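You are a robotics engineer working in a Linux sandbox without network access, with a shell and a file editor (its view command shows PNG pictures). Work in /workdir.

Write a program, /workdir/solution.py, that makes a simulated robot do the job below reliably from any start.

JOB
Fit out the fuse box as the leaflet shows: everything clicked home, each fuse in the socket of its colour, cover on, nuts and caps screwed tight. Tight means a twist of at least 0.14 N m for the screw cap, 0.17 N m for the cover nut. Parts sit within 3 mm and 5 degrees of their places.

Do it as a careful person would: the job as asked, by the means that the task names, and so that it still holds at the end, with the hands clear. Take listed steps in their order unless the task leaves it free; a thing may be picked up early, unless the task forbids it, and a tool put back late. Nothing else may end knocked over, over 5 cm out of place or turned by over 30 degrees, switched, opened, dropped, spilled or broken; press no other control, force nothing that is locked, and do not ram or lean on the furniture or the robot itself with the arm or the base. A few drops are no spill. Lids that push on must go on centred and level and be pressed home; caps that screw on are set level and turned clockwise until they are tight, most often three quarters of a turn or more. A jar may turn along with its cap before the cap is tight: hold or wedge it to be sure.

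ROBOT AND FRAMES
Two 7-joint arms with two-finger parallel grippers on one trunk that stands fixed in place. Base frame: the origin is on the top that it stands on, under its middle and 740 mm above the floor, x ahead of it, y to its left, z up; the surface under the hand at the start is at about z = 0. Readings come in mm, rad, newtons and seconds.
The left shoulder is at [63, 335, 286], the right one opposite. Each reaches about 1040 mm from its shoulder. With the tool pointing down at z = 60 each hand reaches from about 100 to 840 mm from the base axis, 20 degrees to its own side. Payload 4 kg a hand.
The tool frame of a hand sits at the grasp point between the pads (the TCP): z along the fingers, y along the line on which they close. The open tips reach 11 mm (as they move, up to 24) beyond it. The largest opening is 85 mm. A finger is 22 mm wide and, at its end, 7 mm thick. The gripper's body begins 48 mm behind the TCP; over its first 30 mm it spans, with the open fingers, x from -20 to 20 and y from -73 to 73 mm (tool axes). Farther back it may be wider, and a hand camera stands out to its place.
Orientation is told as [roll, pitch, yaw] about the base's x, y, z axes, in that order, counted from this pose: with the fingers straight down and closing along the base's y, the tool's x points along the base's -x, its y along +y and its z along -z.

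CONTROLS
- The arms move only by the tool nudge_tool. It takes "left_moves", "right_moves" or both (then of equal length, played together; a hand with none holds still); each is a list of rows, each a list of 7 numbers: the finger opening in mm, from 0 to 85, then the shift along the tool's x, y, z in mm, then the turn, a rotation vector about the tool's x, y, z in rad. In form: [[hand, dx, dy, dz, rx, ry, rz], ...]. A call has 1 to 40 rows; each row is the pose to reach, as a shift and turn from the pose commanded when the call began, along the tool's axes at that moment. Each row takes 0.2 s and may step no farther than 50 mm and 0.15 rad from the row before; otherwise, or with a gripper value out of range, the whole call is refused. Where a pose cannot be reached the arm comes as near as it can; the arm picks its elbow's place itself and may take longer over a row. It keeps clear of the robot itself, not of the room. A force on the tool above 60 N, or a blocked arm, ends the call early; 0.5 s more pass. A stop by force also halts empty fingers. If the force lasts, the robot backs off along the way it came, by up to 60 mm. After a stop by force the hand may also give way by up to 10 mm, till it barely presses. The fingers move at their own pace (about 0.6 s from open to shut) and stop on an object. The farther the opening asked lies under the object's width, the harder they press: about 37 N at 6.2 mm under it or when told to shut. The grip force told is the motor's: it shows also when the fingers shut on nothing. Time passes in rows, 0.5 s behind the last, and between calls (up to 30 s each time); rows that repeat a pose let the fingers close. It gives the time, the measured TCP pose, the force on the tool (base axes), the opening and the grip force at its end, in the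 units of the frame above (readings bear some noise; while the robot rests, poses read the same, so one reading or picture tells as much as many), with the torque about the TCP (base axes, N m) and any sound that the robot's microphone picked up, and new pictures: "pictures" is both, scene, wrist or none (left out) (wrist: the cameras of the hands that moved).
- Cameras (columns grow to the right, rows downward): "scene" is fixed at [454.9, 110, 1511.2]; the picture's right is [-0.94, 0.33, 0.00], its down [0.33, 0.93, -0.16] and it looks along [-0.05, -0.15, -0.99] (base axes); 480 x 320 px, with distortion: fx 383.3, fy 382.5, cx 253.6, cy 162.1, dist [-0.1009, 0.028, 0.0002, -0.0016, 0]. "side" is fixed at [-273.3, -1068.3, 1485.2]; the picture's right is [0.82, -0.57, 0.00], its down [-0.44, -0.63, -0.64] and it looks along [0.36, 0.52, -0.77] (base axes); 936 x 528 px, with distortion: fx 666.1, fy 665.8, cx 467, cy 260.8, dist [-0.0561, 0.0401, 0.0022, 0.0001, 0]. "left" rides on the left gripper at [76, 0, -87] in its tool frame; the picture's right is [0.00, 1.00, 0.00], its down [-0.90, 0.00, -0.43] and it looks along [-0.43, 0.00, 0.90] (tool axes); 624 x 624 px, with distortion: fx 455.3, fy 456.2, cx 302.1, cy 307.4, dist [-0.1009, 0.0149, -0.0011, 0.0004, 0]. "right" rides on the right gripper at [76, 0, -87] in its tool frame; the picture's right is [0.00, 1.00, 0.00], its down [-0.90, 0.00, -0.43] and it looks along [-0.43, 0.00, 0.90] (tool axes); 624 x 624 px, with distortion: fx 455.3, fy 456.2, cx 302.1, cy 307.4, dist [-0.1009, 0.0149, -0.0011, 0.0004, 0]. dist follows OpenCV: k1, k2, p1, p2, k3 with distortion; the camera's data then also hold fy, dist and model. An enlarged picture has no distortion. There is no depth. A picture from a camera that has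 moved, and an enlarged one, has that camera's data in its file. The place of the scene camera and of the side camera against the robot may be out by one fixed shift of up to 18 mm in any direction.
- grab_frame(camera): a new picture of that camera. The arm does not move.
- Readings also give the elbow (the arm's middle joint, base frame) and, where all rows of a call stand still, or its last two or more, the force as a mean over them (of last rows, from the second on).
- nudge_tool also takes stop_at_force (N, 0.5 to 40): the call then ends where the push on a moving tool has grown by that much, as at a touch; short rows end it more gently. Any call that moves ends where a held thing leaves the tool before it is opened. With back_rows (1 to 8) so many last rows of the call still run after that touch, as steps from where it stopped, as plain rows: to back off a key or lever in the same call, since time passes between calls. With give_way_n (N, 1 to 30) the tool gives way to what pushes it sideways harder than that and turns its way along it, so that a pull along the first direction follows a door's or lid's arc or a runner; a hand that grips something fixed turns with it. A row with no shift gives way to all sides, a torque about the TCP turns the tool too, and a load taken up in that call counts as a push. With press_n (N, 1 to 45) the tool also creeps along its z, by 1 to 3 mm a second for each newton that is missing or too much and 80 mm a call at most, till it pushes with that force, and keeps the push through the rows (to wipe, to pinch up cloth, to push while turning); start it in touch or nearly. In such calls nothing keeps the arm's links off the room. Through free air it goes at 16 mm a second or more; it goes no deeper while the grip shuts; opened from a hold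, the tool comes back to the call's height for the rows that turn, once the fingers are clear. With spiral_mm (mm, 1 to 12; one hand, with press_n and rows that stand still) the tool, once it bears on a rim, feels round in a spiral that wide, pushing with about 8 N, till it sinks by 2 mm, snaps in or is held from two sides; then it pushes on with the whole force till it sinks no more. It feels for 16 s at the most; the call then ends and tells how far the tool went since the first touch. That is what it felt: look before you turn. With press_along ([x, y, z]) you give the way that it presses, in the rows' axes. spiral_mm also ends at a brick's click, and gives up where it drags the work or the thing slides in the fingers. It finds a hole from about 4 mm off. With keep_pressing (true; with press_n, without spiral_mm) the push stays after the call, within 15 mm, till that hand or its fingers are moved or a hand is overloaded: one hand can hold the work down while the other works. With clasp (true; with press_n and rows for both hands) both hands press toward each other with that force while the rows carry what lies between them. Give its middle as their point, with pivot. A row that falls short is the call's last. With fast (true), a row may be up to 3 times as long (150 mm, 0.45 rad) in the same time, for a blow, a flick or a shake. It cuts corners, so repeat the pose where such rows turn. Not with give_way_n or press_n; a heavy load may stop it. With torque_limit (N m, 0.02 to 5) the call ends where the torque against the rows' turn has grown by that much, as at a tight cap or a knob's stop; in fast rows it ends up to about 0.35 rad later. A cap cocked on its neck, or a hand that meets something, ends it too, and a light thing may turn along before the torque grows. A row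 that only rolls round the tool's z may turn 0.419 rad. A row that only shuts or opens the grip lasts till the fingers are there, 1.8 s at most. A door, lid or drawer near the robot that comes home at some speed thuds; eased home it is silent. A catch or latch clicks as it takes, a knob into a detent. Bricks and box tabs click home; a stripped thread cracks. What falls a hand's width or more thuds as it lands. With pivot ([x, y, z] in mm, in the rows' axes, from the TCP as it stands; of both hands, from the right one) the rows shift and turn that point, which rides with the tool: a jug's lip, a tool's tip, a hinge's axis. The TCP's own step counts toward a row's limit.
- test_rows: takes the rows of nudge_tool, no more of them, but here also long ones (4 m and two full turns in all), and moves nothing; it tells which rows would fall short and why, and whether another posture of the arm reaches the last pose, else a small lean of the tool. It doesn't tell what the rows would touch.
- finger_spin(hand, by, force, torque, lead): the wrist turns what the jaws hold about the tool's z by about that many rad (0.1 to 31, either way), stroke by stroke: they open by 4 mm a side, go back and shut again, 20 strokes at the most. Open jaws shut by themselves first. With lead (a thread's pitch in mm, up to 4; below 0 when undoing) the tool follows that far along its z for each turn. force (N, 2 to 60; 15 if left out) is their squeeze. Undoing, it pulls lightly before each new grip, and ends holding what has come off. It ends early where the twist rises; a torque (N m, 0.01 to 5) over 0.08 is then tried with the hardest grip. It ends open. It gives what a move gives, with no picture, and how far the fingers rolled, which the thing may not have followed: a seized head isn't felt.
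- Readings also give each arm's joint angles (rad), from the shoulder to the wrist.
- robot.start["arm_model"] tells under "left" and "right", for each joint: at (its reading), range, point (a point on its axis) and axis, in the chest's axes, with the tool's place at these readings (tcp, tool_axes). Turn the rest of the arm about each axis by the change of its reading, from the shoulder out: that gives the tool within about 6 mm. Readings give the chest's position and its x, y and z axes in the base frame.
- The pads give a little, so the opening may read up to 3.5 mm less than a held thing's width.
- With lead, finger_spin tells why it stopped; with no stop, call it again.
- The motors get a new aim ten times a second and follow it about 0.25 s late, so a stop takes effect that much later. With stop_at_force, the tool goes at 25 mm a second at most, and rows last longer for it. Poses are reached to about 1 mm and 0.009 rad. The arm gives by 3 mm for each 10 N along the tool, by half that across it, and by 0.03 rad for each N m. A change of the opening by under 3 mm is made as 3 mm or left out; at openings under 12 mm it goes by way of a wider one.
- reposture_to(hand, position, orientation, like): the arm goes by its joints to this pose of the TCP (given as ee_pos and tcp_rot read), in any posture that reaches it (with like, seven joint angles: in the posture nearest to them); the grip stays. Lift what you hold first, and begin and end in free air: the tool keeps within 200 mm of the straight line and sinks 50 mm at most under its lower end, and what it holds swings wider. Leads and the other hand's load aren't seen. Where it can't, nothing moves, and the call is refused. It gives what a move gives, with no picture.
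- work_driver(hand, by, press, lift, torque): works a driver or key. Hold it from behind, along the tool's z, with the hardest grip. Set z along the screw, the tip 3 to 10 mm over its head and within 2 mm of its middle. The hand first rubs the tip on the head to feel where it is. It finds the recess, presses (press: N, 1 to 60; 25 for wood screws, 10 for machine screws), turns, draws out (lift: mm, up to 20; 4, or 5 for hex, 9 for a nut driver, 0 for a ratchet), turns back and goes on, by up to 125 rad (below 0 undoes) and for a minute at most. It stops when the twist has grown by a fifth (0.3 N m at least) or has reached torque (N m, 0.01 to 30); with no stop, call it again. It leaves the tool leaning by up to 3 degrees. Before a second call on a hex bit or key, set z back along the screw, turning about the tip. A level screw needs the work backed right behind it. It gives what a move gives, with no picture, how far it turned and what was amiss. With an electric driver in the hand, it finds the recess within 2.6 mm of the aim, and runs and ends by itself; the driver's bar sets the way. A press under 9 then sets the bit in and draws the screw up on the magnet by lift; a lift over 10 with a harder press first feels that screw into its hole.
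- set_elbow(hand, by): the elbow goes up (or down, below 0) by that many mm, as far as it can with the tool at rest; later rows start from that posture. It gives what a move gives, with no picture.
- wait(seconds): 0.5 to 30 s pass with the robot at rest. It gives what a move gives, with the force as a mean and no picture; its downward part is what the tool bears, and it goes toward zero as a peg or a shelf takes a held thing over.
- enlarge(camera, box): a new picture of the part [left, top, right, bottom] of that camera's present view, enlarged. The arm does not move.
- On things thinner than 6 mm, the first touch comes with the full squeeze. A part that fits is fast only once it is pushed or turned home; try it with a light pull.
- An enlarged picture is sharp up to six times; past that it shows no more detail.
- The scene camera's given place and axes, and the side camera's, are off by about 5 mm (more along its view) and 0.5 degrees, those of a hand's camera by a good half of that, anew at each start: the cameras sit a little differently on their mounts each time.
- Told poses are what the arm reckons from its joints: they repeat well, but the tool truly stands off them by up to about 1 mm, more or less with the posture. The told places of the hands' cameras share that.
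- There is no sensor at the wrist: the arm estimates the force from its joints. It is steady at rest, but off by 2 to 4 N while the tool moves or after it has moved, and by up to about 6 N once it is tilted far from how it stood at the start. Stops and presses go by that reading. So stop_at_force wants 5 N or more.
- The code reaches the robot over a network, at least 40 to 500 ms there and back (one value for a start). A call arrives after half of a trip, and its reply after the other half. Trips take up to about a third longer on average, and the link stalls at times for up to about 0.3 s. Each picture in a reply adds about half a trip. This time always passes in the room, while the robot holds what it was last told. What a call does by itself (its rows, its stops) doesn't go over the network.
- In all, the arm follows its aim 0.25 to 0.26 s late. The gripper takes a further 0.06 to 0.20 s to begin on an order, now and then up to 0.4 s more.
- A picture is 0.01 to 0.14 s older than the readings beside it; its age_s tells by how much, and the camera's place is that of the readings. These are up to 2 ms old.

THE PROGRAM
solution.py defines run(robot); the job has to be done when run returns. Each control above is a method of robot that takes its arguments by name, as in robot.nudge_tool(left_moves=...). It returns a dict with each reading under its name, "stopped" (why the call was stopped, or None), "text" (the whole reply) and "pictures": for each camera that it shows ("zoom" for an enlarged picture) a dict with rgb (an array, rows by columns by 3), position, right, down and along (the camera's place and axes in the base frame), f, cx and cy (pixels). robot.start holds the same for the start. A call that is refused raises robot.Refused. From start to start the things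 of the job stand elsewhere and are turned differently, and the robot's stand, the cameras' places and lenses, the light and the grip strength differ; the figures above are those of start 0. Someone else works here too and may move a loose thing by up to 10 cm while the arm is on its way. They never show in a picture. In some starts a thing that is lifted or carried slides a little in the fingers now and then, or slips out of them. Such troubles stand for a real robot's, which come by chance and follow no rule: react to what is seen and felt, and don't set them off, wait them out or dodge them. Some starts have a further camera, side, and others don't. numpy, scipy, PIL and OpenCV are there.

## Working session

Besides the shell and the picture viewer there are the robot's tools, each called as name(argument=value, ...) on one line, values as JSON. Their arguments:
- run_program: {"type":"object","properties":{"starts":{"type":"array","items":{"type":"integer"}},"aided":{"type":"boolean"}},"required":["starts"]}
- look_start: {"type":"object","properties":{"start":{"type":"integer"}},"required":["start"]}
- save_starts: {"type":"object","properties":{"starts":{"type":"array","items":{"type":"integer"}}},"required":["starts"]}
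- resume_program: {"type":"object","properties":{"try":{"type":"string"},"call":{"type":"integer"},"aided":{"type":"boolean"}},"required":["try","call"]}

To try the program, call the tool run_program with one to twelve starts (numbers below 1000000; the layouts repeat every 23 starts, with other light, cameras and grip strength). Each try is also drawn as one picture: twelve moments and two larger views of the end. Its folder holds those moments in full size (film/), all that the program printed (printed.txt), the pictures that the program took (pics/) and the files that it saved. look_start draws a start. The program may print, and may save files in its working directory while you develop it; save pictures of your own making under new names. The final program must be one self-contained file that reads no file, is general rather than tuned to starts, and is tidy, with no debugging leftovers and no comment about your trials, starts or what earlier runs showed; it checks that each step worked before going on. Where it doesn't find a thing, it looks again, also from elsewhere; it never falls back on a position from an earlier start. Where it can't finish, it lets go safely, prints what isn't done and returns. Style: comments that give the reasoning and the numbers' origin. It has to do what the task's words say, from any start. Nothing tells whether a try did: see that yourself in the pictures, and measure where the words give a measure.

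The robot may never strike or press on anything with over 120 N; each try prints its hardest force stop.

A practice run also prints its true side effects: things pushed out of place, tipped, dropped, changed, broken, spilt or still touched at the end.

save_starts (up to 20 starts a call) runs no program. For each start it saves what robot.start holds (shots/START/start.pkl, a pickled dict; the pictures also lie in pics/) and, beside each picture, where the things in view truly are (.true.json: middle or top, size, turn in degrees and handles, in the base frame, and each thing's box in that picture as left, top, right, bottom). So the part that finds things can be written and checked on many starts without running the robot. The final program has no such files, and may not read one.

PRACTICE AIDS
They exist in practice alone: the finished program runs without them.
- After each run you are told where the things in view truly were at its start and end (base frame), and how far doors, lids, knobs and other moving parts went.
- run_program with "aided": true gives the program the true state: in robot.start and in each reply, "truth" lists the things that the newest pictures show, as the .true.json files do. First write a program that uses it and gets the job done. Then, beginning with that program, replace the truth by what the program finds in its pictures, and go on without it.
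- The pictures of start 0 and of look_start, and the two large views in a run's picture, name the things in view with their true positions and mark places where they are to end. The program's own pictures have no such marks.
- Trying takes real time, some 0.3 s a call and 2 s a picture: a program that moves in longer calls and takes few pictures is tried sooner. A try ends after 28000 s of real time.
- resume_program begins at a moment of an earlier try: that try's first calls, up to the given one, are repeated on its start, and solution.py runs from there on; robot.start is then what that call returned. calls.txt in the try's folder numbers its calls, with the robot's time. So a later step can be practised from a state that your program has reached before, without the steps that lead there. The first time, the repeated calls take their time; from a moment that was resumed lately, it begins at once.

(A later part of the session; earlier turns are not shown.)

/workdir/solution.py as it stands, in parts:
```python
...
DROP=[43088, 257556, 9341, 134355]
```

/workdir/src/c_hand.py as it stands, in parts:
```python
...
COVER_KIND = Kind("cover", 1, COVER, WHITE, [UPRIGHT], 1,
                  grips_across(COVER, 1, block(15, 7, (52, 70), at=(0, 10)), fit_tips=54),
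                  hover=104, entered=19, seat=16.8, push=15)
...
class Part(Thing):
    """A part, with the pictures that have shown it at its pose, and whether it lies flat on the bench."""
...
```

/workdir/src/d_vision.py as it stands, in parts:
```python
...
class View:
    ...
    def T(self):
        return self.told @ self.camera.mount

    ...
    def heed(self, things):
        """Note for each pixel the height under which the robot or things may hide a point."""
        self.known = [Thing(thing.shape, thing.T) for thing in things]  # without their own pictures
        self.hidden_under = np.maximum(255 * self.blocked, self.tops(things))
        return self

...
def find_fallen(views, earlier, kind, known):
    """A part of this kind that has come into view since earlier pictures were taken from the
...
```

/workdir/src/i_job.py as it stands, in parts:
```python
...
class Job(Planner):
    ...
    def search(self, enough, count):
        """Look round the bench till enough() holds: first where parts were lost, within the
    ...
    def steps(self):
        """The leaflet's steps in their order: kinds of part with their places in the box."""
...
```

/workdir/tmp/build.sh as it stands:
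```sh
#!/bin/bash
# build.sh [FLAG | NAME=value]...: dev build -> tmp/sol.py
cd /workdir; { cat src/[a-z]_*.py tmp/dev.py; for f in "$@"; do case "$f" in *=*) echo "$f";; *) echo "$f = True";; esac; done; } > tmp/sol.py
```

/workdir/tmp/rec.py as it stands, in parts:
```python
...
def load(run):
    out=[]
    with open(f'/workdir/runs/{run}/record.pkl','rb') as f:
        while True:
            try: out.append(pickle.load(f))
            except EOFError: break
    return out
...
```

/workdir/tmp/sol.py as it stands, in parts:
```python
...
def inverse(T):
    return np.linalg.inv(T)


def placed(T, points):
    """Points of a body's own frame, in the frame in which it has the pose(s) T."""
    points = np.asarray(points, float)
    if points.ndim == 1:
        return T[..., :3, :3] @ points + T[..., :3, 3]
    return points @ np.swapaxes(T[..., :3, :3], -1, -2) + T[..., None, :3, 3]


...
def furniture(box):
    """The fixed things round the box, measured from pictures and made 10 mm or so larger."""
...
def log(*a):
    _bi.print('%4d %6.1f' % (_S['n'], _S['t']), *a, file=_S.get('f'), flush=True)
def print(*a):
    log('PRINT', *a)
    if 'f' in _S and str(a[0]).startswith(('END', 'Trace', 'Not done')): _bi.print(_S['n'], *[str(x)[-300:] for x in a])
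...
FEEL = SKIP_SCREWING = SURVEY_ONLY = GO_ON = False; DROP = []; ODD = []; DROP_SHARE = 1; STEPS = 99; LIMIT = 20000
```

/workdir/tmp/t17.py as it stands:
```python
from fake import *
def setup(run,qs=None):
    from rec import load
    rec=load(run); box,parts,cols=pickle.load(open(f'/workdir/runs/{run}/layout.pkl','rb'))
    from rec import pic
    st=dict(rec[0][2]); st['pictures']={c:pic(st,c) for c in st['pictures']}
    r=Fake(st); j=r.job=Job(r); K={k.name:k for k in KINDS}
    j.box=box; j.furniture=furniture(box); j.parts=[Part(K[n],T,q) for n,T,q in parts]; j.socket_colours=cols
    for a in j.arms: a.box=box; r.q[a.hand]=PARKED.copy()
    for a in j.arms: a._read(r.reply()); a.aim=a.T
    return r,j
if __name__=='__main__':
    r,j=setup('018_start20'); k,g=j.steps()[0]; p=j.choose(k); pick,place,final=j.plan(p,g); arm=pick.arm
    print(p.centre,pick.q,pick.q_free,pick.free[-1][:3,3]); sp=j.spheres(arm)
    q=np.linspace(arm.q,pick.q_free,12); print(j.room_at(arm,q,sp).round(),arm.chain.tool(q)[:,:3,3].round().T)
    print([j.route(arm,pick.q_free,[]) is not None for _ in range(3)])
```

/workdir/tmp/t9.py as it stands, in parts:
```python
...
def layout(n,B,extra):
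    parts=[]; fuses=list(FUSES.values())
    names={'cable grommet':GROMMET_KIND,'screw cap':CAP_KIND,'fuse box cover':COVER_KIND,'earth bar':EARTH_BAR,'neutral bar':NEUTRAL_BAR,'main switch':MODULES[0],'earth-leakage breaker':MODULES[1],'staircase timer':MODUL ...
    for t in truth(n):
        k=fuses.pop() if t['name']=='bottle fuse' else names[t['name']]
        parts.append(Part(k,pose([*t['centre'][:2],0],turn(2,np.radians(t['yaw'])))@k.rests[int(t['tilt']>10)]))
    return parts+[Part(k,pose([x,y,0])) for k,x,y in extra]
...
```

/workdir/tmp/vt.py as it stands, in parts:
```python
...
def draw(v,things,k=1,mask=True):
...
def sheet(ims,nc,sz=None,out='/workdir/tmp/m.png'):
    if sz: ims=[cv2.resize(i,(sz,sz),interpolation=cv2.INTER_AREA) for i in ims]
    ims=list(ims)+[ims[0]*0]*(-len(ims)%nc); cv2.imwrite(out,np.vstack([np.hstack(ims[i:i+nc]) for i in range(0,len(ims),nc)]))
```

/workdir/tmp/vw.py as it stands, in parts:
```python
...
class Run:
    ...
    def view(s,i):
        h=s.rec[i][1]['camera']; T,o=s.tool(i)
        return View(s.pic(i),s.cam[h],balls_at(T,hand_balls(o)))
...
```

```bash
cd /workdir/tmp; cat t57.py; ps aux | grep t57 | head -3; cat a.txt b.txt; cat t54.py; cat vw.py
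```

```text
from t17 import *
falls=pickle.load(open('falls.pkl','rb')); res={}; ts=[]
part=int(sys.argv[1]) if len(sys.argv)>1 else None
r,j=setup('026_start201'); steps=j.steps(); loose=list(j.parts); j.in_use=j.arms[0]
for n,(i,T) in enumerate(falls):
    if part is not None and n%2!=part: continue
    k,g=steps[i]; j.parts=list(loose)
    for kk,gg in steps[:i+1]:
        p=[p for p in j.parts if p.kind is kk and not p.installed][0]; j.parts.remove(p); p=Part(kk,gg); p.installed=True; j.parts.append(p)
    p.installed=p.flat=False; p.T=j.box@T; t=time.process_time(); got=None
    pl=j.plan(p,g); got=pl and str(pl[0].purpose); ts.append(round(time.process_time()-t))
    res.setdefault(k.name.split()[-1] if k not in MODULES else 'module',[]).append(got)
    if not got: __import__('builtins').print(n,k,placed(T,k.shape.centre).round(),T[:3,2].round(2),T[2,:2].round(2),'%.0fs'%(time.process_time()-t))
import collections
for k,v in res.items(): __import__('builtins').print(k,dict(collections.Counter(v)))
__import__('builtins').print(sorted(ts))
agent    31945  0.0  0.0   4320  2628 ?        S    17:58   0:00 grep t57
from zv import *
ims=[]
for a in sys.argv[1:]:
    run,i=a.split(':'); i=int(i); R=Run(run if '_' in run else '026_start'+run); box=pickle.load(open(f'/workdir/runs/{R.rec and (run if "_" in run else "026_start"+run)}/layout.pkl','rb'))[0]
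    v=R.view(i); im=crop(v,[],box[:3,3]+40*UP,210,1); cv2.putText(im,a,(5,20),0,.6,(0,255,255),2); ims.append(im)
sheet(ims,4,380)
"""views from a recorded run, with the run's calibration (parsed from printed.txt)"""
import re
from vt import *
from rec import load, pic
class Run:
    def __init__(s, run):
        s.rec=load(run); s.new=int(run[:3])>18; import os; f=f'/workdir/runs/{run}/log.txt'; s.text=open(f if os.path.exists(f) else f'/workdir/runs/{run}/printed.txt').read(); s.cam={h:Camera() for h in HANDS}; s.box={}
        for m in re.finditer(r'(\d+) +[\d.]+ +mount \[(.*?)\] \[(.*?)\] box \[(.*?)\]',s.text.split('EXTRA')[0]):
            h=s.rec[int(m[1])][1]['camera']; f=lambda t:np.array(t.split(),float)
            s.cam[h].mount=pose(f(m[2]),Rotation.from_rotvec(f(m[3])/1000).as_matrix()); s.box[h]=f(m[4])
        for i,(n,k,r) in enumerate(s.rec[:40]):
            if n=='grab_frame': s.view(i)
    def tool(s,i,h=None):
        h=h or s.rec[i][1]['camera']
        while isinstance(s.rec[i][2],str) or h+'_ee_pos' not in s.rec[i][2]: i-=1
        r=s.rec[i][2]; return pose(r[h+'_ee_pos'],rpy(r[h+'_tcp_rot'])), r[h+'_opening']
    def view(s,i):
        h=s.rec[i][1]['camera']; T,o=s.tool(i)
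        return View(s.pic(i),s.cam[h],balls_at(T,hand_balls(o)))
    def pic(s,i):
        h=s.rec[i][1]['camera']; p=pic(s.rec[i][2],h)
        if s.new: p['position']=placed(s.tool(i)[0],(inverse(s.tool(0,h)[0])@camera_pose(s.rec[0][2]['pictures'][h]))[:3,3])
        return p
def crop(v,things,centre,half=100,k=3,others=()):
    im=draw(v,things,k); u=(v.project(centre)*k).astype(int); im=cv2.copyMakeBorder(im,*[half*k]*4,cv2.BORDER_CONSTANT)
    return im[u[1]:u[1]+2*half*k,u[0]:u[0]+2*half*k]
```

```bash
cd /workdir/tmp; cat > final.sh <<'EOF'
#!/bin/bash
# final.sh: the tidy build -> tmp/final.py
cd /workdir; cat src/[a-z]_*.py | grep -v '# dev$' | sed -e 's/ and not SKIP_SCREWING//' -e 's/ or FEEL//' | python -c "
import sys; sys.stdout.write(sys.stdin.read().rstrip()+'\n')" > tmp/final.py
python -m py_compile tmp/final.py && wc tmp/final.py; grep -n 'log(\|FEEL\|SKIP' tmp/final.py | grep -v np.log
EOF
bash final.sh
cat > lint.py <<'EOF'
import ast,sys,collections
src=open('final.py').read(); t=ast.parse(src)
loads=collections.Counter()
for n in ast.walk(t):
    if isinstance(n,ast.Name) and isinstance(n.ctx,ast.Load): loads[n.id]+=1
    if isinstance(n,ast.Attribute) and isinstance(n.ctx,ast.Load): loads[n.attr]+=1
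for n in ast.walk(t):
    if isinstance(n,(ast.FunctionDef,ast.ClassDef)) and not loads[n.name] and not n.name.startswith('__'): print('unused def',n.name,n.lineno)
    if isinstance(n,ast.Attribute) and isinstance(n.ctx,ast.Store) and not loads[n.attr]: print('unused attr',n.attr,n.lineno)
    if isinstance(n,ast.FunctionDef):
        l={m.id for m in ast.walk(n) if isinstance(m,ast.Name) and isinstance(m.ctx,ast.Load)}
        for m in ast.walk(n):
            if isinstance(m,ast.Name) and isinstance(m.ctx,ast.Store) and m.id not in l and m.id!='_': print('unused local',m.id,m.lineno)
        for a in n.args.args:
            if a.arg not in l and a.arg!='self': print('unused arg',a.arg,n.lineno)
for n in t.body:
    if isinstance(n,ast.Assign):
        for m in ast.walk(n):
            if isinstance(m,ast.Name) and isinstance(m.ctx,ast.Store) and not loads[m.id]: print('unused global',m.id,m.lineno)
    if isinstance(n,(ast.Import,ast.ImportFrom)):
        for a in n.names:
            if not loads[a.asname or a.name]: print('unused import',a.name)
for i,l in enumerate(src.split('\n')):
    if len(l)>120: print('long',i+1,len(l))
EOF
python lint.py; cat t17.py zv.py vt.py | head -80; grep -n -i 'cover' ../runs/026_start203/log.txt ../runs/026_start206/log.txt | head -40
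```

```text
  2105  14223 108955 tmp/final.py
unused def run 2093
unused global _ 295
long 1374 121
long 1729 121
long 1779 125
from fake import *
def setup(run,qs=None):
    from rec import load
    rec=load(run); box,parts,cols=pickle.load(open(f'/workdir/runs/{run}/layout.pkl','rb'))
    from rec import pic
    st=dict(rec[0][2]); st['pictures']={c:pic(st,c) for c in st['pictures']}
    r=Fake(st); j=r.job=Job(r); K={k.name:k for k in KINDS}
    j.box=box; j.furniture=furniture(box); j.parts=[Part(K[n],T,q) for n,T,q in parts]; j.socket_colours=cols
    for a in j.arms: a.box=box; r.q[a.hand]=PARKED.copy()
    for a in j.arms: a._read(r.reply()); a.aim=a.T
    return r,j
if __name__=='__main__':
    r,j=setup('018_start20'); k,g=j.steps()[0]; p=j.choose(k); pick,place,final=j.plan(p,g); arm=pick.arm
    print(p.centre,pick.q,pick.q_free,pick.free[-1][:3,3]); sp=j.spheres(arm)
    q=np.linspace(arm.q,pick.q_free,12); print(j.room_at(arm,q,sp).round(),arm.chain.tool(q)[:,:3,3].round().T)
    print([j.route(arm,pick.q_free,[]) is not None for _ in range(3)])
from vw import *
import ast
def zoomview(R,i):
    """view for the enlarge call after grab_frame i"""
    h=R.rec[i][1]['camera']; p=pic(R.rec[i+1][2],'zoom'); p['position']=R.pic(i)['position']; p.setdefault('fy',p['f']); p['dist']=[0.]*5
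    cam=Camera(); cam.mount=R.cam[h].mount; cam.wood_tints=list(R.cam[h].wood_tints)*3
    v=View(p,cam,np.zeros((0,4))); return v
def sets(run):
    R=Run(run); out={}
    for m in re.finditer(r'POSE (.*?) (\d) (\[\[.*\]\])',R.text): out[m[1],int(m[2])]=dict(T=np.array(ast.literal_eval(m[3])),calls=[],R=R)
    for m in re.finditer(r'(\d+) +[\d.]+ VIEW (.*?) (\d) ',R.text): out[m[2],int(m[3])]['calls'].append(int(m[1]))
    return {k:v for k,v in out.items() if v['calls']}
K={k.name:k for k in KINDS}
if __name__=='__main__':
    S={**sets('021_start13'),**sets('021_start3')}; ims=[]
    for key,s in S.items():
        if not any(a in key[0] for a in sys.argv[1:]): continue
        vs=[s['R'].view(i) for i in s['calls']]; sh=K[key[0]].shape
        T,sup=fit_edges(vs,sh,s['T'],np.array([5,5,2,.1,.1,.3]),12); print(key,sup,placed(T,sh.centre),T[:3,2])
        for i in s['calls']:
            z=zoomview(s['R'],i); 
            ims.append(cv2.resize(draw(z,[Thing(sh,T)],1,False)[150:-150,150:-150],(260,260),interpolation=cv2.INTER_AREA))
    print(z.size,z.focal); sheet(ims,4)
import sys,pickle,json,time
sys.path.insert(0,'/workdir/tmp')
from sol import *
from builtins import print
np.set_printoptions(precision=2,suppress=True,linewidth=170)
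def rpy(r): return Rotation.from_euler('xyz',r).as_matrix()@TOOL_DOWN
def handballs(p,R,op):
    b=hand_balls(op); return np.c_[placed(pose(p,R),b[:,:3]),b[:,3]]
def startview(n,h,cam=None):
    st=pickle.load(open(f'/workdir/shots/{n}/start.pkl','rb'))
    return View(st['pictures'][h],cam or Camera(),handballs(st[h+'_ee_pos'],rpy(st[h+'_tcp_rot']),85))
def shotview(s,cam=None): return View(s['pic'],cam or Camera(),handballs(*s['pose'],s['opening']))
PAL=np.array([[0,0,255],[0,255,0],[255,0,0],[0,220,255],[0,0,0],[255,255,255],[120,0,120]])
def classim(v):
    im=(v.maps[:7,...,None]/100*PAL[:,None,None]).max(0); im[v.wood]=np.maximum(im[v.wood],[20,50,70]); return im.astype(np.uint8)
def draw(v,things,k=1,mask=True):
    im=np.clip(v.smooth[:,:,::-1]/SHADES,0,255).astype(np.uint8).copy()
    if mask:
        c,_=cv2.findContours(v.blocked,cv2.RETR_LIST,cv2.CHAIN_APPROX_NONE); cv2.drawContours(im,c,-1,(0,255,0),1)
    im=cv2.resize(im,None,fx=k,fy=k,interpolation=cv2.INTER_CUBIC)
    for t in things:
        P=placed(t.T,t.shape.outline(placed(inverse(t.T),v.eye))[0]); P=P[v.unhidden(P,things)]
        for u in ((v.project(P)+.5)*k-.5).round().astype(int): im[max(u[1],0):u[1]+1+(k>1 or v.focal[0]>900)*(1+(v.focal[0]>900)),max(u[0],0):u[0]+1+(k>1 or v.focal[0]>900)*(1+(v.focal[0]>900))]=(255,0,255)
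        if hasattr(t,'kind'): u=(v.project(t.centre)*k).astype(int); cv2.putText(im,'%s %.2f'%(t.kind.name[:9],t.quality),(int(u[0])-20,int(u[1])-14*k),0,.42,(255,255,0),1)
    return im
def sheet(ims,nc,sz=None,out='/workdir/tmp/m.png'):
    if sz: ims=[cv2.resize(i,(sz,sz),interpolation=cv2.INTER_AREA) for i in ims]
    ims=list(ims)+[ims[0]*0]*(-len(ims)%nc); cv2.imwrite(out,np.vstack([np.hstack(ims[i:i+nc]) for i in range(0,len(ims),nc)]))
../runs/026_start203/log.txt:28:  39  171.6    found cover [492. 370.  35.] up 1.0 quality 0.99 []
../runs/026_start203/log.txt:347: 797 2353.0 STEP cover real 3532 cpu 751 MB 335
../runs/026_start203/log.txt:352: 810 2388.1 DROP cover [  8.  -7. 187.]
../runs/026_start203/log.txt:353: 811 2389.4 PRINT cover: dropped on purpose
../runs/026_start203/log.txt:354: 818 2404.4    fallen cover (array([-44.9, -13.1, 289. ]), array([-0.91,  0.18, -0.38]), 'quality 0.00')
../runs/026_start203/log.txt:355: 828 2455.2    fallen cover (array([-54.5, -12. , 284.3]), array([-0.93,  0.15, -0.34]), 'quality 0.00')
../runs/026_start203/log.txt:356: 864 2591.2 PRINT cover: no cover is to be found
../runs/026_start203/log.txt:357: 868 2601.3    fallen cover (array([-112.7,  -10.3,  249. ]), array([-0.54, -0.84, -0.04]), 'quality 0.27')
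../runs/026_start203/log.txt:358: 878 2650.0    fallen cover (array([-161. ,   14.4,  250.2]), array([-0.76,  0.65, -0.08]), 'quality 0.09')
../runs/026_start203/log.txt:359: 910 2772.1 PRINT cover: no cover is to be found
../runs/026_start203/log.txt:360: 914 2782.7    fallen cover (array([ 21.1,  44.9, 275.1]), array([-0.22, -0.89, -0.41]), 'quality 0.21')
../runs/026_start203/log.txt:361: 924 2831.3    fallen cover (array([ 77.6,   4. , 255.2]), array([-0.26, -0.95, -0.19]), 'quality 0.00')
../runs/026_start203/log.txt:362: 958 2948.8 PRINT cover: no cover is to be found
../runs/026_start203/log.txt:363: 962 2960.8    fallen cover (array([-54.8, -13.6, 284.6]), array([-0.92,  0.13, -0.36]), 'quality 0.00')
../runs/026_start203/log.txt:364: 972 3007.6    fallen cover (array([ 33.3,  37.2, 312.9]), array([0.71, 0.08, 0.7 ]), 'quality 0.19')
../runs/026_start203/log.txt:365:1004 3119.7 PRINT cover: no cover is to be found
../runs/026_start203/log.txt:366:1011 3142.4    fallen cover (array([-123.6,  -19.6,  302.7]), array([ 0.97, -0.15, -0.2 ]), 'quality 0.37')
../runs/026_start203/log.txt:367:1021 3191.9    fallen cover (array([ 13.8, -57.2, 277.4]), array([ 0.96, -0.17, -0.21]), 'quality 0.34')
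../runs/026_start203/log.txt:368:1021 3191.9    found cover [317. -50. 277.] up -0.2 quality 0.34 []
../runs/026_start203/log.txt:369:1021 3191.9 PRINT cover: the cover can't be gripped where it is
../runs/026_start203/log.txt:370:1025 3221.0    fallen cover (array([ 96.6, -62.9, 310.3]), array([ 0.65, -0.69, -0.33]), 'quality 0.00')
../runs/026_start203/log.txt:371:1035 3263.9    fallen cover (array([-35.1,   4. , 298.6]), array([ 0.83,  0.47, -0.3 ]), 'quality 0.10')
../runs/026_start203/log.txt:373:1065 3379.3 PRINT cover: no cover is to be found
../runs/026_start203/log.txt:375:1071 3399.4    fallen cover (array([ 77.5,   5.6, 254.9]), array([0.48, 0.87, 0.14]), 'quality 0.00')
../runs/026_start203/log.txt:376:1081 3450.3    fallen cover (array([ 72.6,   4.6, 253. ]), array([-0.32, -0.93, -0.16]), 'quality 0.00')
../runs/026_start203/log.txt:377:1112 3565.0 PRINT cover: no cover is to be found
../runs/026_start203/log.txt:378:1119 3585.9    fallen cover (array([-53.2, -13.1, 286.7]), array([-0.93,  0.15, -0.34]), 'quality 0.00')
../runs/026_start203/log.txt:379:1129 3639.2    fallen cover (array([ 76.4,   4.9, 253.6]), array([-0.24, -0.95, -0.18]), 'quality 0.00')
../runs/026_start203/log.txt:381:1159 3767.3 PRINT cover: no cover is to be found
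../runs/026_start203/log.txt:383:1165 3788.7    fallen cover (array([-105.3,  -43. ,  266.3]), array([ 0.97,  0.01, -0.23]), 'quality 0.00')
../runs/026_start203/log.txt:384:1175 3844.4    fallen cover (array([ 75.7,   3.3, 252.4]), array([-0.35, -0.92, -0.19]), 'quality 0.00')
../runs/026_start203/log.txt:387:1206 3976.1 PRINT cover: no cover is to be found
../runs/026_start203/log.txt:388:1213 3993.5    fallen cover (array([ 47.6,  -7.5, 303. ]), array([-0.83, -0.51, -0.24]), 'quality 0.00')
../runs/026_start203/log.txt:389:1223 4047.2    fallen cover (array([-40.1,   1.2, 302.2]), array([ 0.85,  0.43, -0.31]), 'quality 0.12')
../runs/026_start203/log.txt:391:1257 4182.1 PRINT cover: no cover is to be found
../runs/026_start203/log.txt:392:1265 4203.9    fallen cover (array([ 82.1,   3.6, 253.3]), array([0.49, 0.86, 0.14]), 'quality 0.00')
../runs/026_start203/log.txt:393:1275 4258.6    fallen cover (array([-50.6, -12.3, 285.1]), array([-0.91,  0.17, -0.38]), 'quality 0.00')
../runs/026_start203/log.txt:395:1306 4390.6 PRINT cover: no cover is to be found
../runs/026_start203/log.txt:396:1306 4390.6 FAILED cover
../runs/026_start203/log.txt:398:1312 4411.6    fallen cover (array([ 80.3,   3.9, 251.5]), array([0.49, 0.86, 0.13]), 'quality 0.00')
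```

```bash
cd /workdir/tmp; bash build.sh; cat > t58.py <<'EOF'
from zv import *
def test(run,drop):
    R=Run(run); box,parts,cols=pickle.load(open(f'/workdir/runs/{run}/layout.pkl','rb'))
    g=[i for i,(n,k,r) in enumerate(R.rec) if n=='grab_frame']
    after=[i for i in g if i>drop][:2]
    print([ (i,R.rec[i][1]['camera']) for i in g if drop-25<i<drop+12])
    return R,box,cols,after
import re
ims=[]
for run in ('026_start203','026_start206'):
    txt=open(f'/workdir/runs/{run}/log.txt').read()
    step=int(re.search(r'(\d+) +[\d.]+ STEP cover',txt)[1]); drop=int(re.search(r'(\d+) +[\d.]+ DROP cover',txt)[1])
    R,box,cols,after=test(run,drop)
    before=[i for i,(n,k,r) in enumerate(R.rec) if n=='grab_frame' and i<=step][-2:]
    print(before,after)
    class J: pass
    j=J(); j.box=box; j.socket_colours=cols; steps=Job.steps(j)
    known=furniture(box)+[Part(k,g) for k,g in steps[:13]]
    t=time.process_time()
    vs=[R.view(i) for i in after]
    p=find_fallen(vs,[R.view(i) for i in before],COVER_KIND,known)
    print(run,p and (placed(inverse(box),p.centre),p.T[:3,2],p.quality),time.process_time()-t)
    for v in vs: v.heed([]); ims.append(draw(v,[p] if p else []))
sheet(ims,2,520)
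EOF
python t58.py
```

```text
[(795, 'right'), (797, 'right'), (802, 'left'), (804, 'left'), (816, 'right'), (818, 'right'), (820, 'right')]
[795, 797] [816, 818]
026_start203 (array([ 11.96, -12.56,  72.99]), array([-0.03, -0.06,  1.  ]), 0.9479166666666666) 36.505481015
[(732, 'right'), (734, 'right'), (740, 'left'), (742, 'left'), (753, 'right'), (755, 'right'), (757, 'right')]
[732, 734] [753, 755]
026_start206 (array([62.99, -7.37, 76.97]), array([-0.07, -0.32,  0.95]), 0.9201030927835051) 69.63100978700001
```

View /workdir/tmp/m.png

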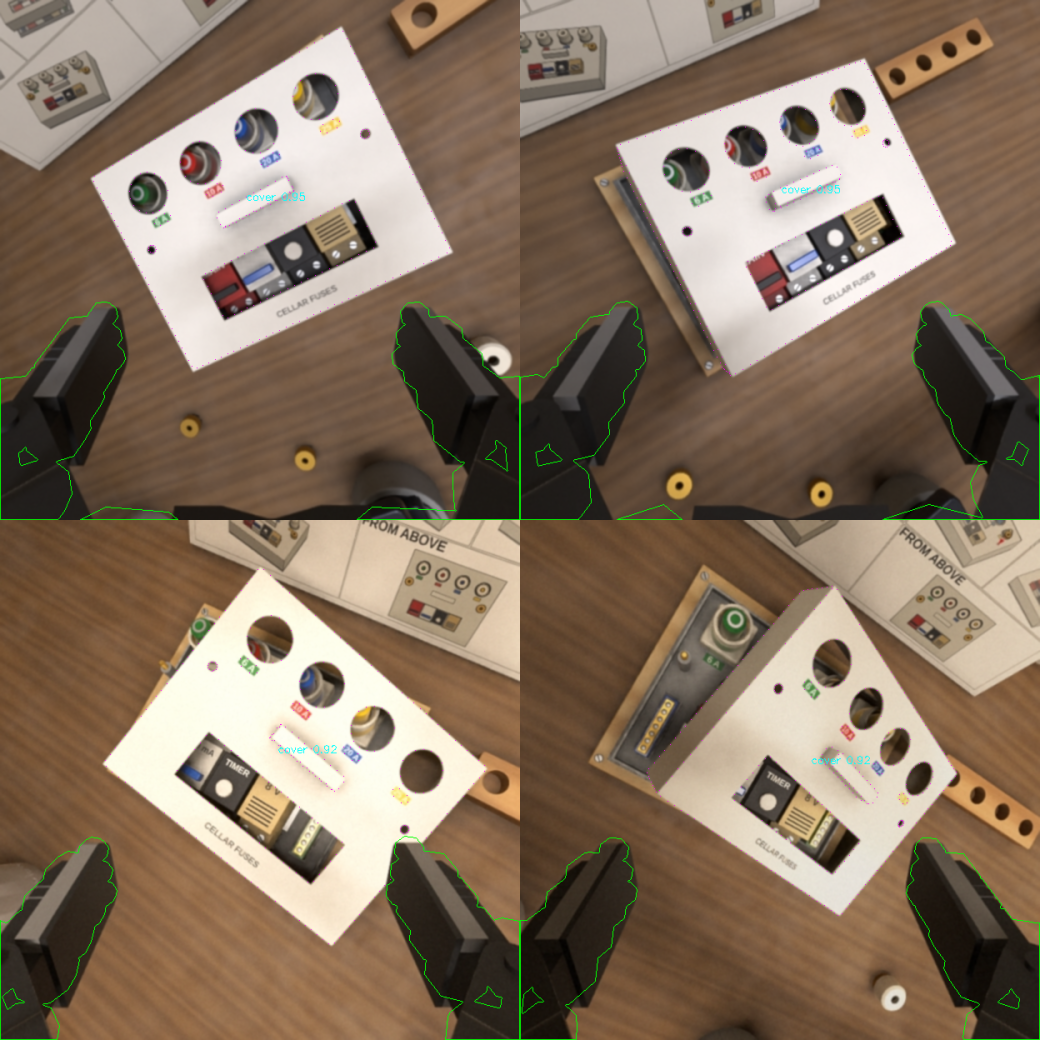

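```bash
cd /workdir/tmp; cat a.txt b.txt; ps aux | grep t57 | head -3
```

```text
agent    32042  0.0  0.0   4320  2660 ?        S    18:01   0:00 grep t57
```

```bash
cd /workdir/tmp; grep -n -B8 -A3 'fell short' ../runs/026_start203/log.txt ../runs/026_start206/log.txt | cut -c1-220 | head -60; cat rec.py
```

```text
../runs/026_start203/log.txt-90- 159  607.0    box [-0.07  0.18  0.51] support 0.59
../runs/026_start203/log.txt-91- 163  613.0    touch 20.5 [ 1.3 -0.6] grip 24.8 False
../runs/026_start203/log.txt-92- 164  622.1    !! nudge_tool stopped in row 5 (left hand): it sank and bears again, or is held from two sides; the commanded pose is now the measured one snap
../runs/026_start203/log.txt-93- 164  622.1    spiral 18.4 [ 1.6 -0.5] it sank and bears again, or is held from True
../runs/026_start203/log.txt-94- 171  633.9    check [-0.4  0.  -0.5] 0.000 support 0.78 ['0.99', '1.00']
../runs/026_start203/log.txt-95- 171  633.9 STEP earth bar real 1529 cpu 329 MB 288
../runs/026_start203/log.txt-96- 171  633.9   plan left [148. -53.   7.] lean 0 0 opening 72.0 cost 20.6 40.8
../runs/026_start203/log.txt-97- 175  659.7    close look (array([-1.6,  1.1, -0. ]), 'up -0.0 quality 0.88', 2, '')
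../runs/026_start203/log.txt:98: 176  662.7 PRINT earth bar: the left hand fell short of its aim (None)
../runs/026_start203/log.txt-99- 177  664.4   plan left [153. -72.   7.] lean 15 15 opening 80.0 cost 16.9 37.4
../runs/026_start203/log.txt-100- 181  688.4    close look (array([-0.3, -0.6, -0.2]), 'up 0.0 quality 1.00', 3, '')
../runs/026_start203/log.txt-101- 183  692.4    shown 1.00 of 1.00
--
../runs/026_start203/log.txt-395-1306 4390.6 PRINT cover: no cover is to be found
../runs/026_start203/log.txt-396-1306 4390.6 FAILED cover
../runs/026_start203/log.txt-397-1306 4390.6 STEP nut real 6362 cpu 1812 MB 335
../runs/026_start203/log.txt-398-1312 4411.6    fallen cover (array([ 80.3,   3.9, 251.5]), array([0.49, 0.86, 0.13]), 'quality 0.00')
../runs/026_start203/log.txt-399-1318 4456.4   plan right final lean 0 0 opening 40.7 cost 3.6 2.0
../runs/026_start203/log.txt-400-1320 4464.5    close look (array([-0.1,  0.7,  0. ]), 'up 1.0 quality 0.75', 4, '')
../runs/026_start203/log.txt-401-1322 4468.2    shown 1.00 of 1.00
../runs/026_start203/log.txt-402-1322 4468.2    last look [0.  0.6 0.2] 0.000 support 0.72
../runs/026_start203/log.txt:403:1327 4477.2 PRINT nut: the right hand fell short of its aim (None)
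../runs/026_start203/log.txt-404-1338 4498.9    fallen cover (array([ 77.3,   5.2, 255.1]), array([0.48, 0.86, 0.15]), 'quality 0.00')
../runs/026_start203/log.txt-405-1344 4546.1   plan right final lean 0 0 opening 40.7 cost 3.6 3.0
../runs/026_start203/log.txt-406-1346 4554.1    close look (array([-0. ,  0.3, -0. ]), 'up 1.0 quality 0.82', 3, '')
../runs/026_start203/log.txt-407-1348 4557.5    shown 1.00 of 1.00
../runs/026_start203/log.txt-408-1348 4557.5    last look [0.3 1.5 0.2] 0.000 support 0.75
../runs/026_start203/log.txt:409:1353 4567.0 PRINT nut: the right hand fell short of its aim (None)
../runs/026_start203/log.txt-410-1364 4588.4    fallen cover (array([-100. ,  -37.8,  256.6]), array([-0.77,  0.64, -0.07]), 'quality 0.21')
../runs/026_start203/log.txt-411-1370 4635.2   plan right final lean 0 0 opening 40.7 cost 3.6 3.0
../runs/026_start203/log.txt-412-1372 4643.5    close look (array([ 0.4,  0.7, -0.1]), 'up 1.0 quality 0.84', 3, '')
../runs/026_start203/log.txt-413-1374 4647.4    shown 1.00 of 1.00
../runs/026_start203/log.txt-414-1374 4647.4    last look [-0.3  0.5  0.1] 0.000 support 0.86
../runs/026_start203/log.txt:415:1379 4656.9 PRINT nut: the right hand fell short of its aim (None)
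../runs/026_start203/log.txt-416-1390 4677.9    fallen cover (array([ 14.1, -49.5, 278.5]), array([ 0.98, -0.11, -0.19]), 'quality 0.38')
../runs/026_start203/log.txt-417-1396 4724.9   plan right final lean 0 0 opening 40.7 cost 3.7 3.0
../runs/026_start203/log.txt-418-1398 4737.2    close look (array([ 0.4,  0.9, -0.1]), 'up 1.0 quality 0.84', 3, '')
../runs/026_start203/log.txt-419-1400 4740.6    shown 1.00 of 1.00
../runs/026_start203/log.txt-420-1400 4740.6    last look [0.1 0.3 0.1] 0.000 support 0.91
../runs/026_start203/log.txt:421:1405 4750.3 PRINT nut: the right hand fell short of its aim (None)
../runs/026_start203/log.txt-422-1416 4771.3    fallen cover (array([  6.2,  29.3, 260.6]), array([ 0.56, -0.76, -0.33]), 'quality 0.04')
../runs/026_start203/log.txt-423-1422 4820.7   plan right final lean 0 0 opening 40.7 cost 5.2 3.0
../runs/026_start203/log.txt-424-1424 4834.5    close look (array([ 0.7,  0.9, -0.1]), 'up 1.0 quality 0.78', 3, '')
--
../runs/026_start206/log.txt-111- 240  756.6    !! nudge_tool stopped in row 5 (right hand): it sank and bears again, or is held from two sides; the commanded pose is now the measured one snap
../runs/026_start206/log.txt-112- 240  756.6    spiral 14.3 [-2.3 -0. ]  it sank and bears again, or is held fro True
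../runs/026_start206/log.txt-113- 247  766.8    check [-0.8  0.1  0.7] 0.007 support 0.82 ['0.69', '0.30']
../runs/026_start206/log.txt-114- 247  766.8 STEP neutral bar real 1690 cpu 339 MB 297
../runs/026_start206/log.txt-115- 247  766.8   plan left [ 480. -500.    0.] lean 45 45 opening 80.0 cost 11.4 34.7
../runs/026_start206/log.txt-116- 253  786.8    close look (array([ 0.3, -0.8,  0. ]), 'up -0.0 quality 0.79', 2, '')
../runs/026_start206/log.txt-117- 255  789.6    shown 1.00 of 1.00
../runs/026_start206/log.txt-118- 255  789.6    last look [ 0.8 -0.4 -0.1] 0.006 support 0.64
../runs/026_start206/log.txt:119: 261  804.4 PRINT neutral bar: the left hand fell short of its aim (None)
../runs/026_start206/log.txt:120: 264  809.8 PRINT neutral bar: the left hand fell short of its aim (None)
../runs/026_start206/log.txt-121- 271  824.1   plan right final lean 0 0 opening 30.0 cost 5.0 8.5
../runs/026_start206/log.txt-122- 276  837.8    close look (array([ 1.3,  0.9, -0. ]), 'up 1.0 quality 0.75', 1, '')
../runs/026_start206/log.txt-123- 278  839.6    shown 1.00 of 1.00
--
../runs/026_start206/log.txt-461-1495 5487.0    shown 1.00 of 1.00
../runs/026_start206/log.txt-462-1495 5487.0    last look [-0.   0.1 -0.1] 0.000 support 0.80
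import pickle, sys, numpy as np, cv2
def load(run):
    out=[]
    with open(f'/workdir/runs/{run}/record.pkl','rb') as f:
        while True:
            try: out.append(pickle.load(f))
            except EOFError: break
    return out
def pic(reply, cam):
    p=dict(reply['pictures'][cam]); p['rgb']=cv2.imdecode(p['rgb'], cv2.IMREAD_UNCHANGED); return p
def show(rec,a,b):
    for i in range(a,min(b+1,len(rec))):
        name,k,r=rec[i]
        hand='left' if (k.get('hand')=='left' or 'left_moves' in k or k.get('camera')=='left') else 'right'
        kk={x:(('%d rows last %s'%(len(v),np.round(v[-1],2).tolist())) if x.endswith('_moves') else np.round(v,2).tolist() if isinstance(v,list) else v) for x,v in k.items() if x not in('like','hand','camera')}
        if isinstance(r,str): print(i,name,hand,kk,'REFUSED',r); continue
        if name in('grab_frame','enlarge'): print(i,name,hand); continue
        print(i,name[:5],hand,kk,'\n      t',r.get('time_s'),'pos',r.get(hand+'_ee_pos'),'rot',r.get(hand+'_tcp_rot'),'F',r.get(hand+'_force'),'open',r.get(hand+'_opening'),r.get(hand+'_finger_force'),'|',r.get('stopped'),r.get('heard'))
if __name__=='__main__':
    show(load(sys.argv[1]),int(sys.argv[2]),int(sys.argv[3]))
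```

```bash
cd /workdir/tmp; python rec.py 026_start203 173 177; python rec.py 026_start206 255 266
```

```text
173 repos left {'position': [322.66, -405.18, 190.81], 'orientation': [-0.08, -0.44, -0.68]} 
      t 657.8 pos [323.0, -405.2, 191.1] rot [-0.084, -0.44, -0.677] F [0.9, 1.1, 0.5] open 85.0 0.1 | None None
174 repos left {'position': [174.3, -266.03, 129.41], 'orientation': [0.0, 0.0, -0.74]} 
      t 659.7 pos [174.2, -265.6, 129.2] rot [0.002, -0.002, -0.736] F [1.2, -0.9, -0.2] open 85.0 0.0 | None None
175 grab_frame left
176 nudge left {'left_moves': '3 rows last [72.0, 1.88, -0.35, 89.54, 0.0, -0.0, 0.03]'} 
      t 662.7 pos [173.4, -265.5, 80.7] rot [0.0, -0.002, -0.75] F [1.2, 1.4, 1.2] open 72.4 0.2 | None None
177 nudge left {'left_moves': '4 rows last [72.0, 0.0, 0.0, -90.0, 0.0, 0.0, -0.0]'} 
      t 664.4 pos [173.7, -265.2, 170.9] rot [0.0, -0.002, -0.749] F [-0.4, 1.2, -1.0] open 72.4 0.1 | None None
255 grab_frame left
256 nudge left {'left_moves': '2 rows last [80.0, 0.45, 0.38, 21.13, -0.0, 0.0, 0.0]', 'stop_at_force': 8} 
      t 791.4 pos [556.4, -129.1, 21.7] rot [-0.003, 0.787, -2.997] F [0.4, -3.7, 0.0] open 79.9 0.1 | None None
257 nudge left {'left_moves': '1 rows last [0.0, 0.0, 0.0, 0.0, 0.0, 0.0, 0.0]'} 
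      t 792.9 pos [556.3, -129.2, 22.2] rot [-0.003, 0.787, -2.997] F [1.4, -3.4, 0.1] open 64.1 26.5 | None None
258 nudge left {'left_moves': '4 rows last [0.0, 77.33, -0.37, -78.31, 0.0, -0.0, -0.0]'} 
      t 794.2 pos [555.7, -128.3, 131.8] rot [-0.001, 0.786, -2.99] F [0.9, -1.6, -1.8] open 64.1 26.3 | None None
259 repos left {'position': [486.94, -190.72, 148.57], 'orientation': [0.38, 0.33, -2.39]} 
      t 796.4 pos [487.2, -190.6, 148.8] rot [0.377, 0.33, -2.388] F [0.0, -1.3, 0.4] open 64.1 26.8 | None None
260 repos left {'position': [472.53, -487.06, 131.94], 'orientation': [0.0, -0.79, -1.05]} 
      t 802.4 pos [472.5, -487.1, 131.9] rot [0.004, -0.785, -1.051] F [2.2, -0.4, 0.0] open 64.1 26.8 | None None
261 nudge left {'left_moves': '3 rows last [0.0, 63.64, -0.0, 63.64, 0.0, 0.0, 0.0]'} 
      t 804.4 pos [472.9, -486.5, 38.3] rot [0.002, -0.785, -1.051] F [0.5, -0.8, 0.4] open 64.1 26.3 | None None
262 nudge left {'left_moves': '4 rows last [0.0, -63.61, 0.13, -63.66, -0.0, -0.0, -0.0]'} 
      t 806.6 pos [472.9, -487.0, 131.9] rot [0.002, -0.785, -1.051] F [2.1, 0.8, 0.4] open 64.1 25.8 | None None
263 repos left {'position': [469.43, -489.43, 131.94], 'orientation': [-0.0, -0.79, -0.79]} 
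      t 808.6 pos [469.5, -489.5, 132.0] rot [0.002, -0.783, -0.789] F [1.0, 0.5, -0.7] open 64.1 26.5 | None None
264 nudge left {'left_moves': '3 rows last [0.0, 63.64, -0.0, 63.64, -0.0, 0.0, 0.0]'} 
      t 809.8 pos [469.6, -488.8, 37.2] rot [0.003, -0.782, -0.792] F [0.5, -2.3, -2.8] open 64.1 26.9 | None None
265 nudge left {'left_moves': '3 rows last [0.0, -63.42, 0.19, -63.86, 0.0, -0.0, 0.0]'} 
      t 811.8 pos [469.6, -489.6, 130.3] rot [0.001, -0.782, -0.791] F [2.2, -0.1, -0.4] open 64.1 27.1 | None None
266 repos left {'position': [472.53, -487.06, 131.94], 'orientation': [0.0, -0.79, -1.05]} 
      t 814.8 pos [472.4, -486.9, 131.6] rot [-0.002, -0.789, -1.047] F [2.2, -1.4, 1.0] open 64.1 27.4 | None None
```

```bash
cd /workdir/tmp; for i in $(seq 56); do [ -f /tmp/bash_jobs.1000/559f3086bcf7/rc ] && break; sleep 10; done; cat a.txt b.txt; ps aux | grep t57 | head -3; which py-spy
```

```text
16 yellow fuse [95. -5. 26.] [ 0.99 -0.11 -0.  ] [ 0.85 -0.52] 5s
32 timer [-59.   9.  67.] [-0.26  0.42 -0.87] [ 0.44 -0.21] 1s
34 grommet [-1. 52. 42.] [ 0.22 -0.08 -0.97] [ 0.17 -0.16] 7s
96 yellow fuse [92.  0. 26.] [-0.97  0.24 -0.  ] [-0.38  0.93] 7s
module {'0': 6, None: 1, '1': 3}
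cap {'0': 4, '1': 5}
bar {'1': 4, '0': 2}
grommet {'1': 16, None: 1, '0': 2}
nut {'0': 4}
fuse {None: 2, '1': 1, '0': 4}
[1, 1, 1, 1, 1, 1, 3, 3, 5, 6, 6, 7, 7, 7, 7, 8, 9, 10, 10, 10, 10, 11, 11, 11, 12, 12, 14, 14, 18, 19, 19, 20, 22, 23, 23, 24, 24, 25, 25, 26, 26, 27, 27, 27, 30, 34, 35, 35, 41, 42, 43, 43, 43, 47, 56]
9 yellow fuse [83. 13. 26.] [ 0.15 -0.99  0.  ] [0.92 0.39] 7s
65 green fuse [-32.  18.  26.] [0.08 1.   0.  ] [0.17 0.99] 7s
grommet {'0': 4, '1': 18}
bar {'0': 1}
fuse {None: 2, '1': 4}
cap {'0': 3, '1': 7}
module {'1': 7, '0': 7}
nut {'0': 2}
[1, 1, 1, 4, 5, 6, 6, 6, 7, 7, 8, 8, 9, 10, 10, 11, 12, 14, 14, 14, 16, 17, 17, 18, 20, 20, 20, 20, 21, 21, 21, 22, 22, 28, 32, 34, 34, 34, 35, 36, 37, 37, 37, 38, 38, 38, 40, 41, 41, 47, 48, 48, 53, 55, 60]
agent    32219  0.0  0.0   3748  2296 ?        R    18:11   0:00 grep t57which: no py-spy in (/usr/local/sbin:/usr/local/bin:/usr/sbin:/usr/bin:/sbin:/bin)
```

```bash
cd /workdir/tmp; cat keys2.py; bash build.sh GO_ON DROP_SHARE=0.35 LIMIT=6500 "$(python keys2.py DROP 201 203 206 208)"; tail -5 sol.py; cp sol.py ../solution.py; cp -r ../src src_027
```

```text
import pickle,sys,glob
def key(n):
    s=pickle.load(open(sorted(glob.glob(f'/workdir/runs/*_start{n}/record.pkl'))[0],'rb'))[2]; return int(abs(s['left_ee_pos'][0])*10+abs(s['right_ee_pos'][1])*1000)
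print(sys.argv[1]+'=%s'%[key(n) for n in sys.argv[2:]])
FEEL = SKIP_SCREWING = SURVEY_ONLY = GO_ON = False; DROP = []; ODD = []; DROP_SHARE = 1; STEPS = 99; LIMIT = 20000
GO_ON = True
DROP_SHARE=0.35
LIMIT=6500
DROP=[43088, 257556, 9341, 134355]
```

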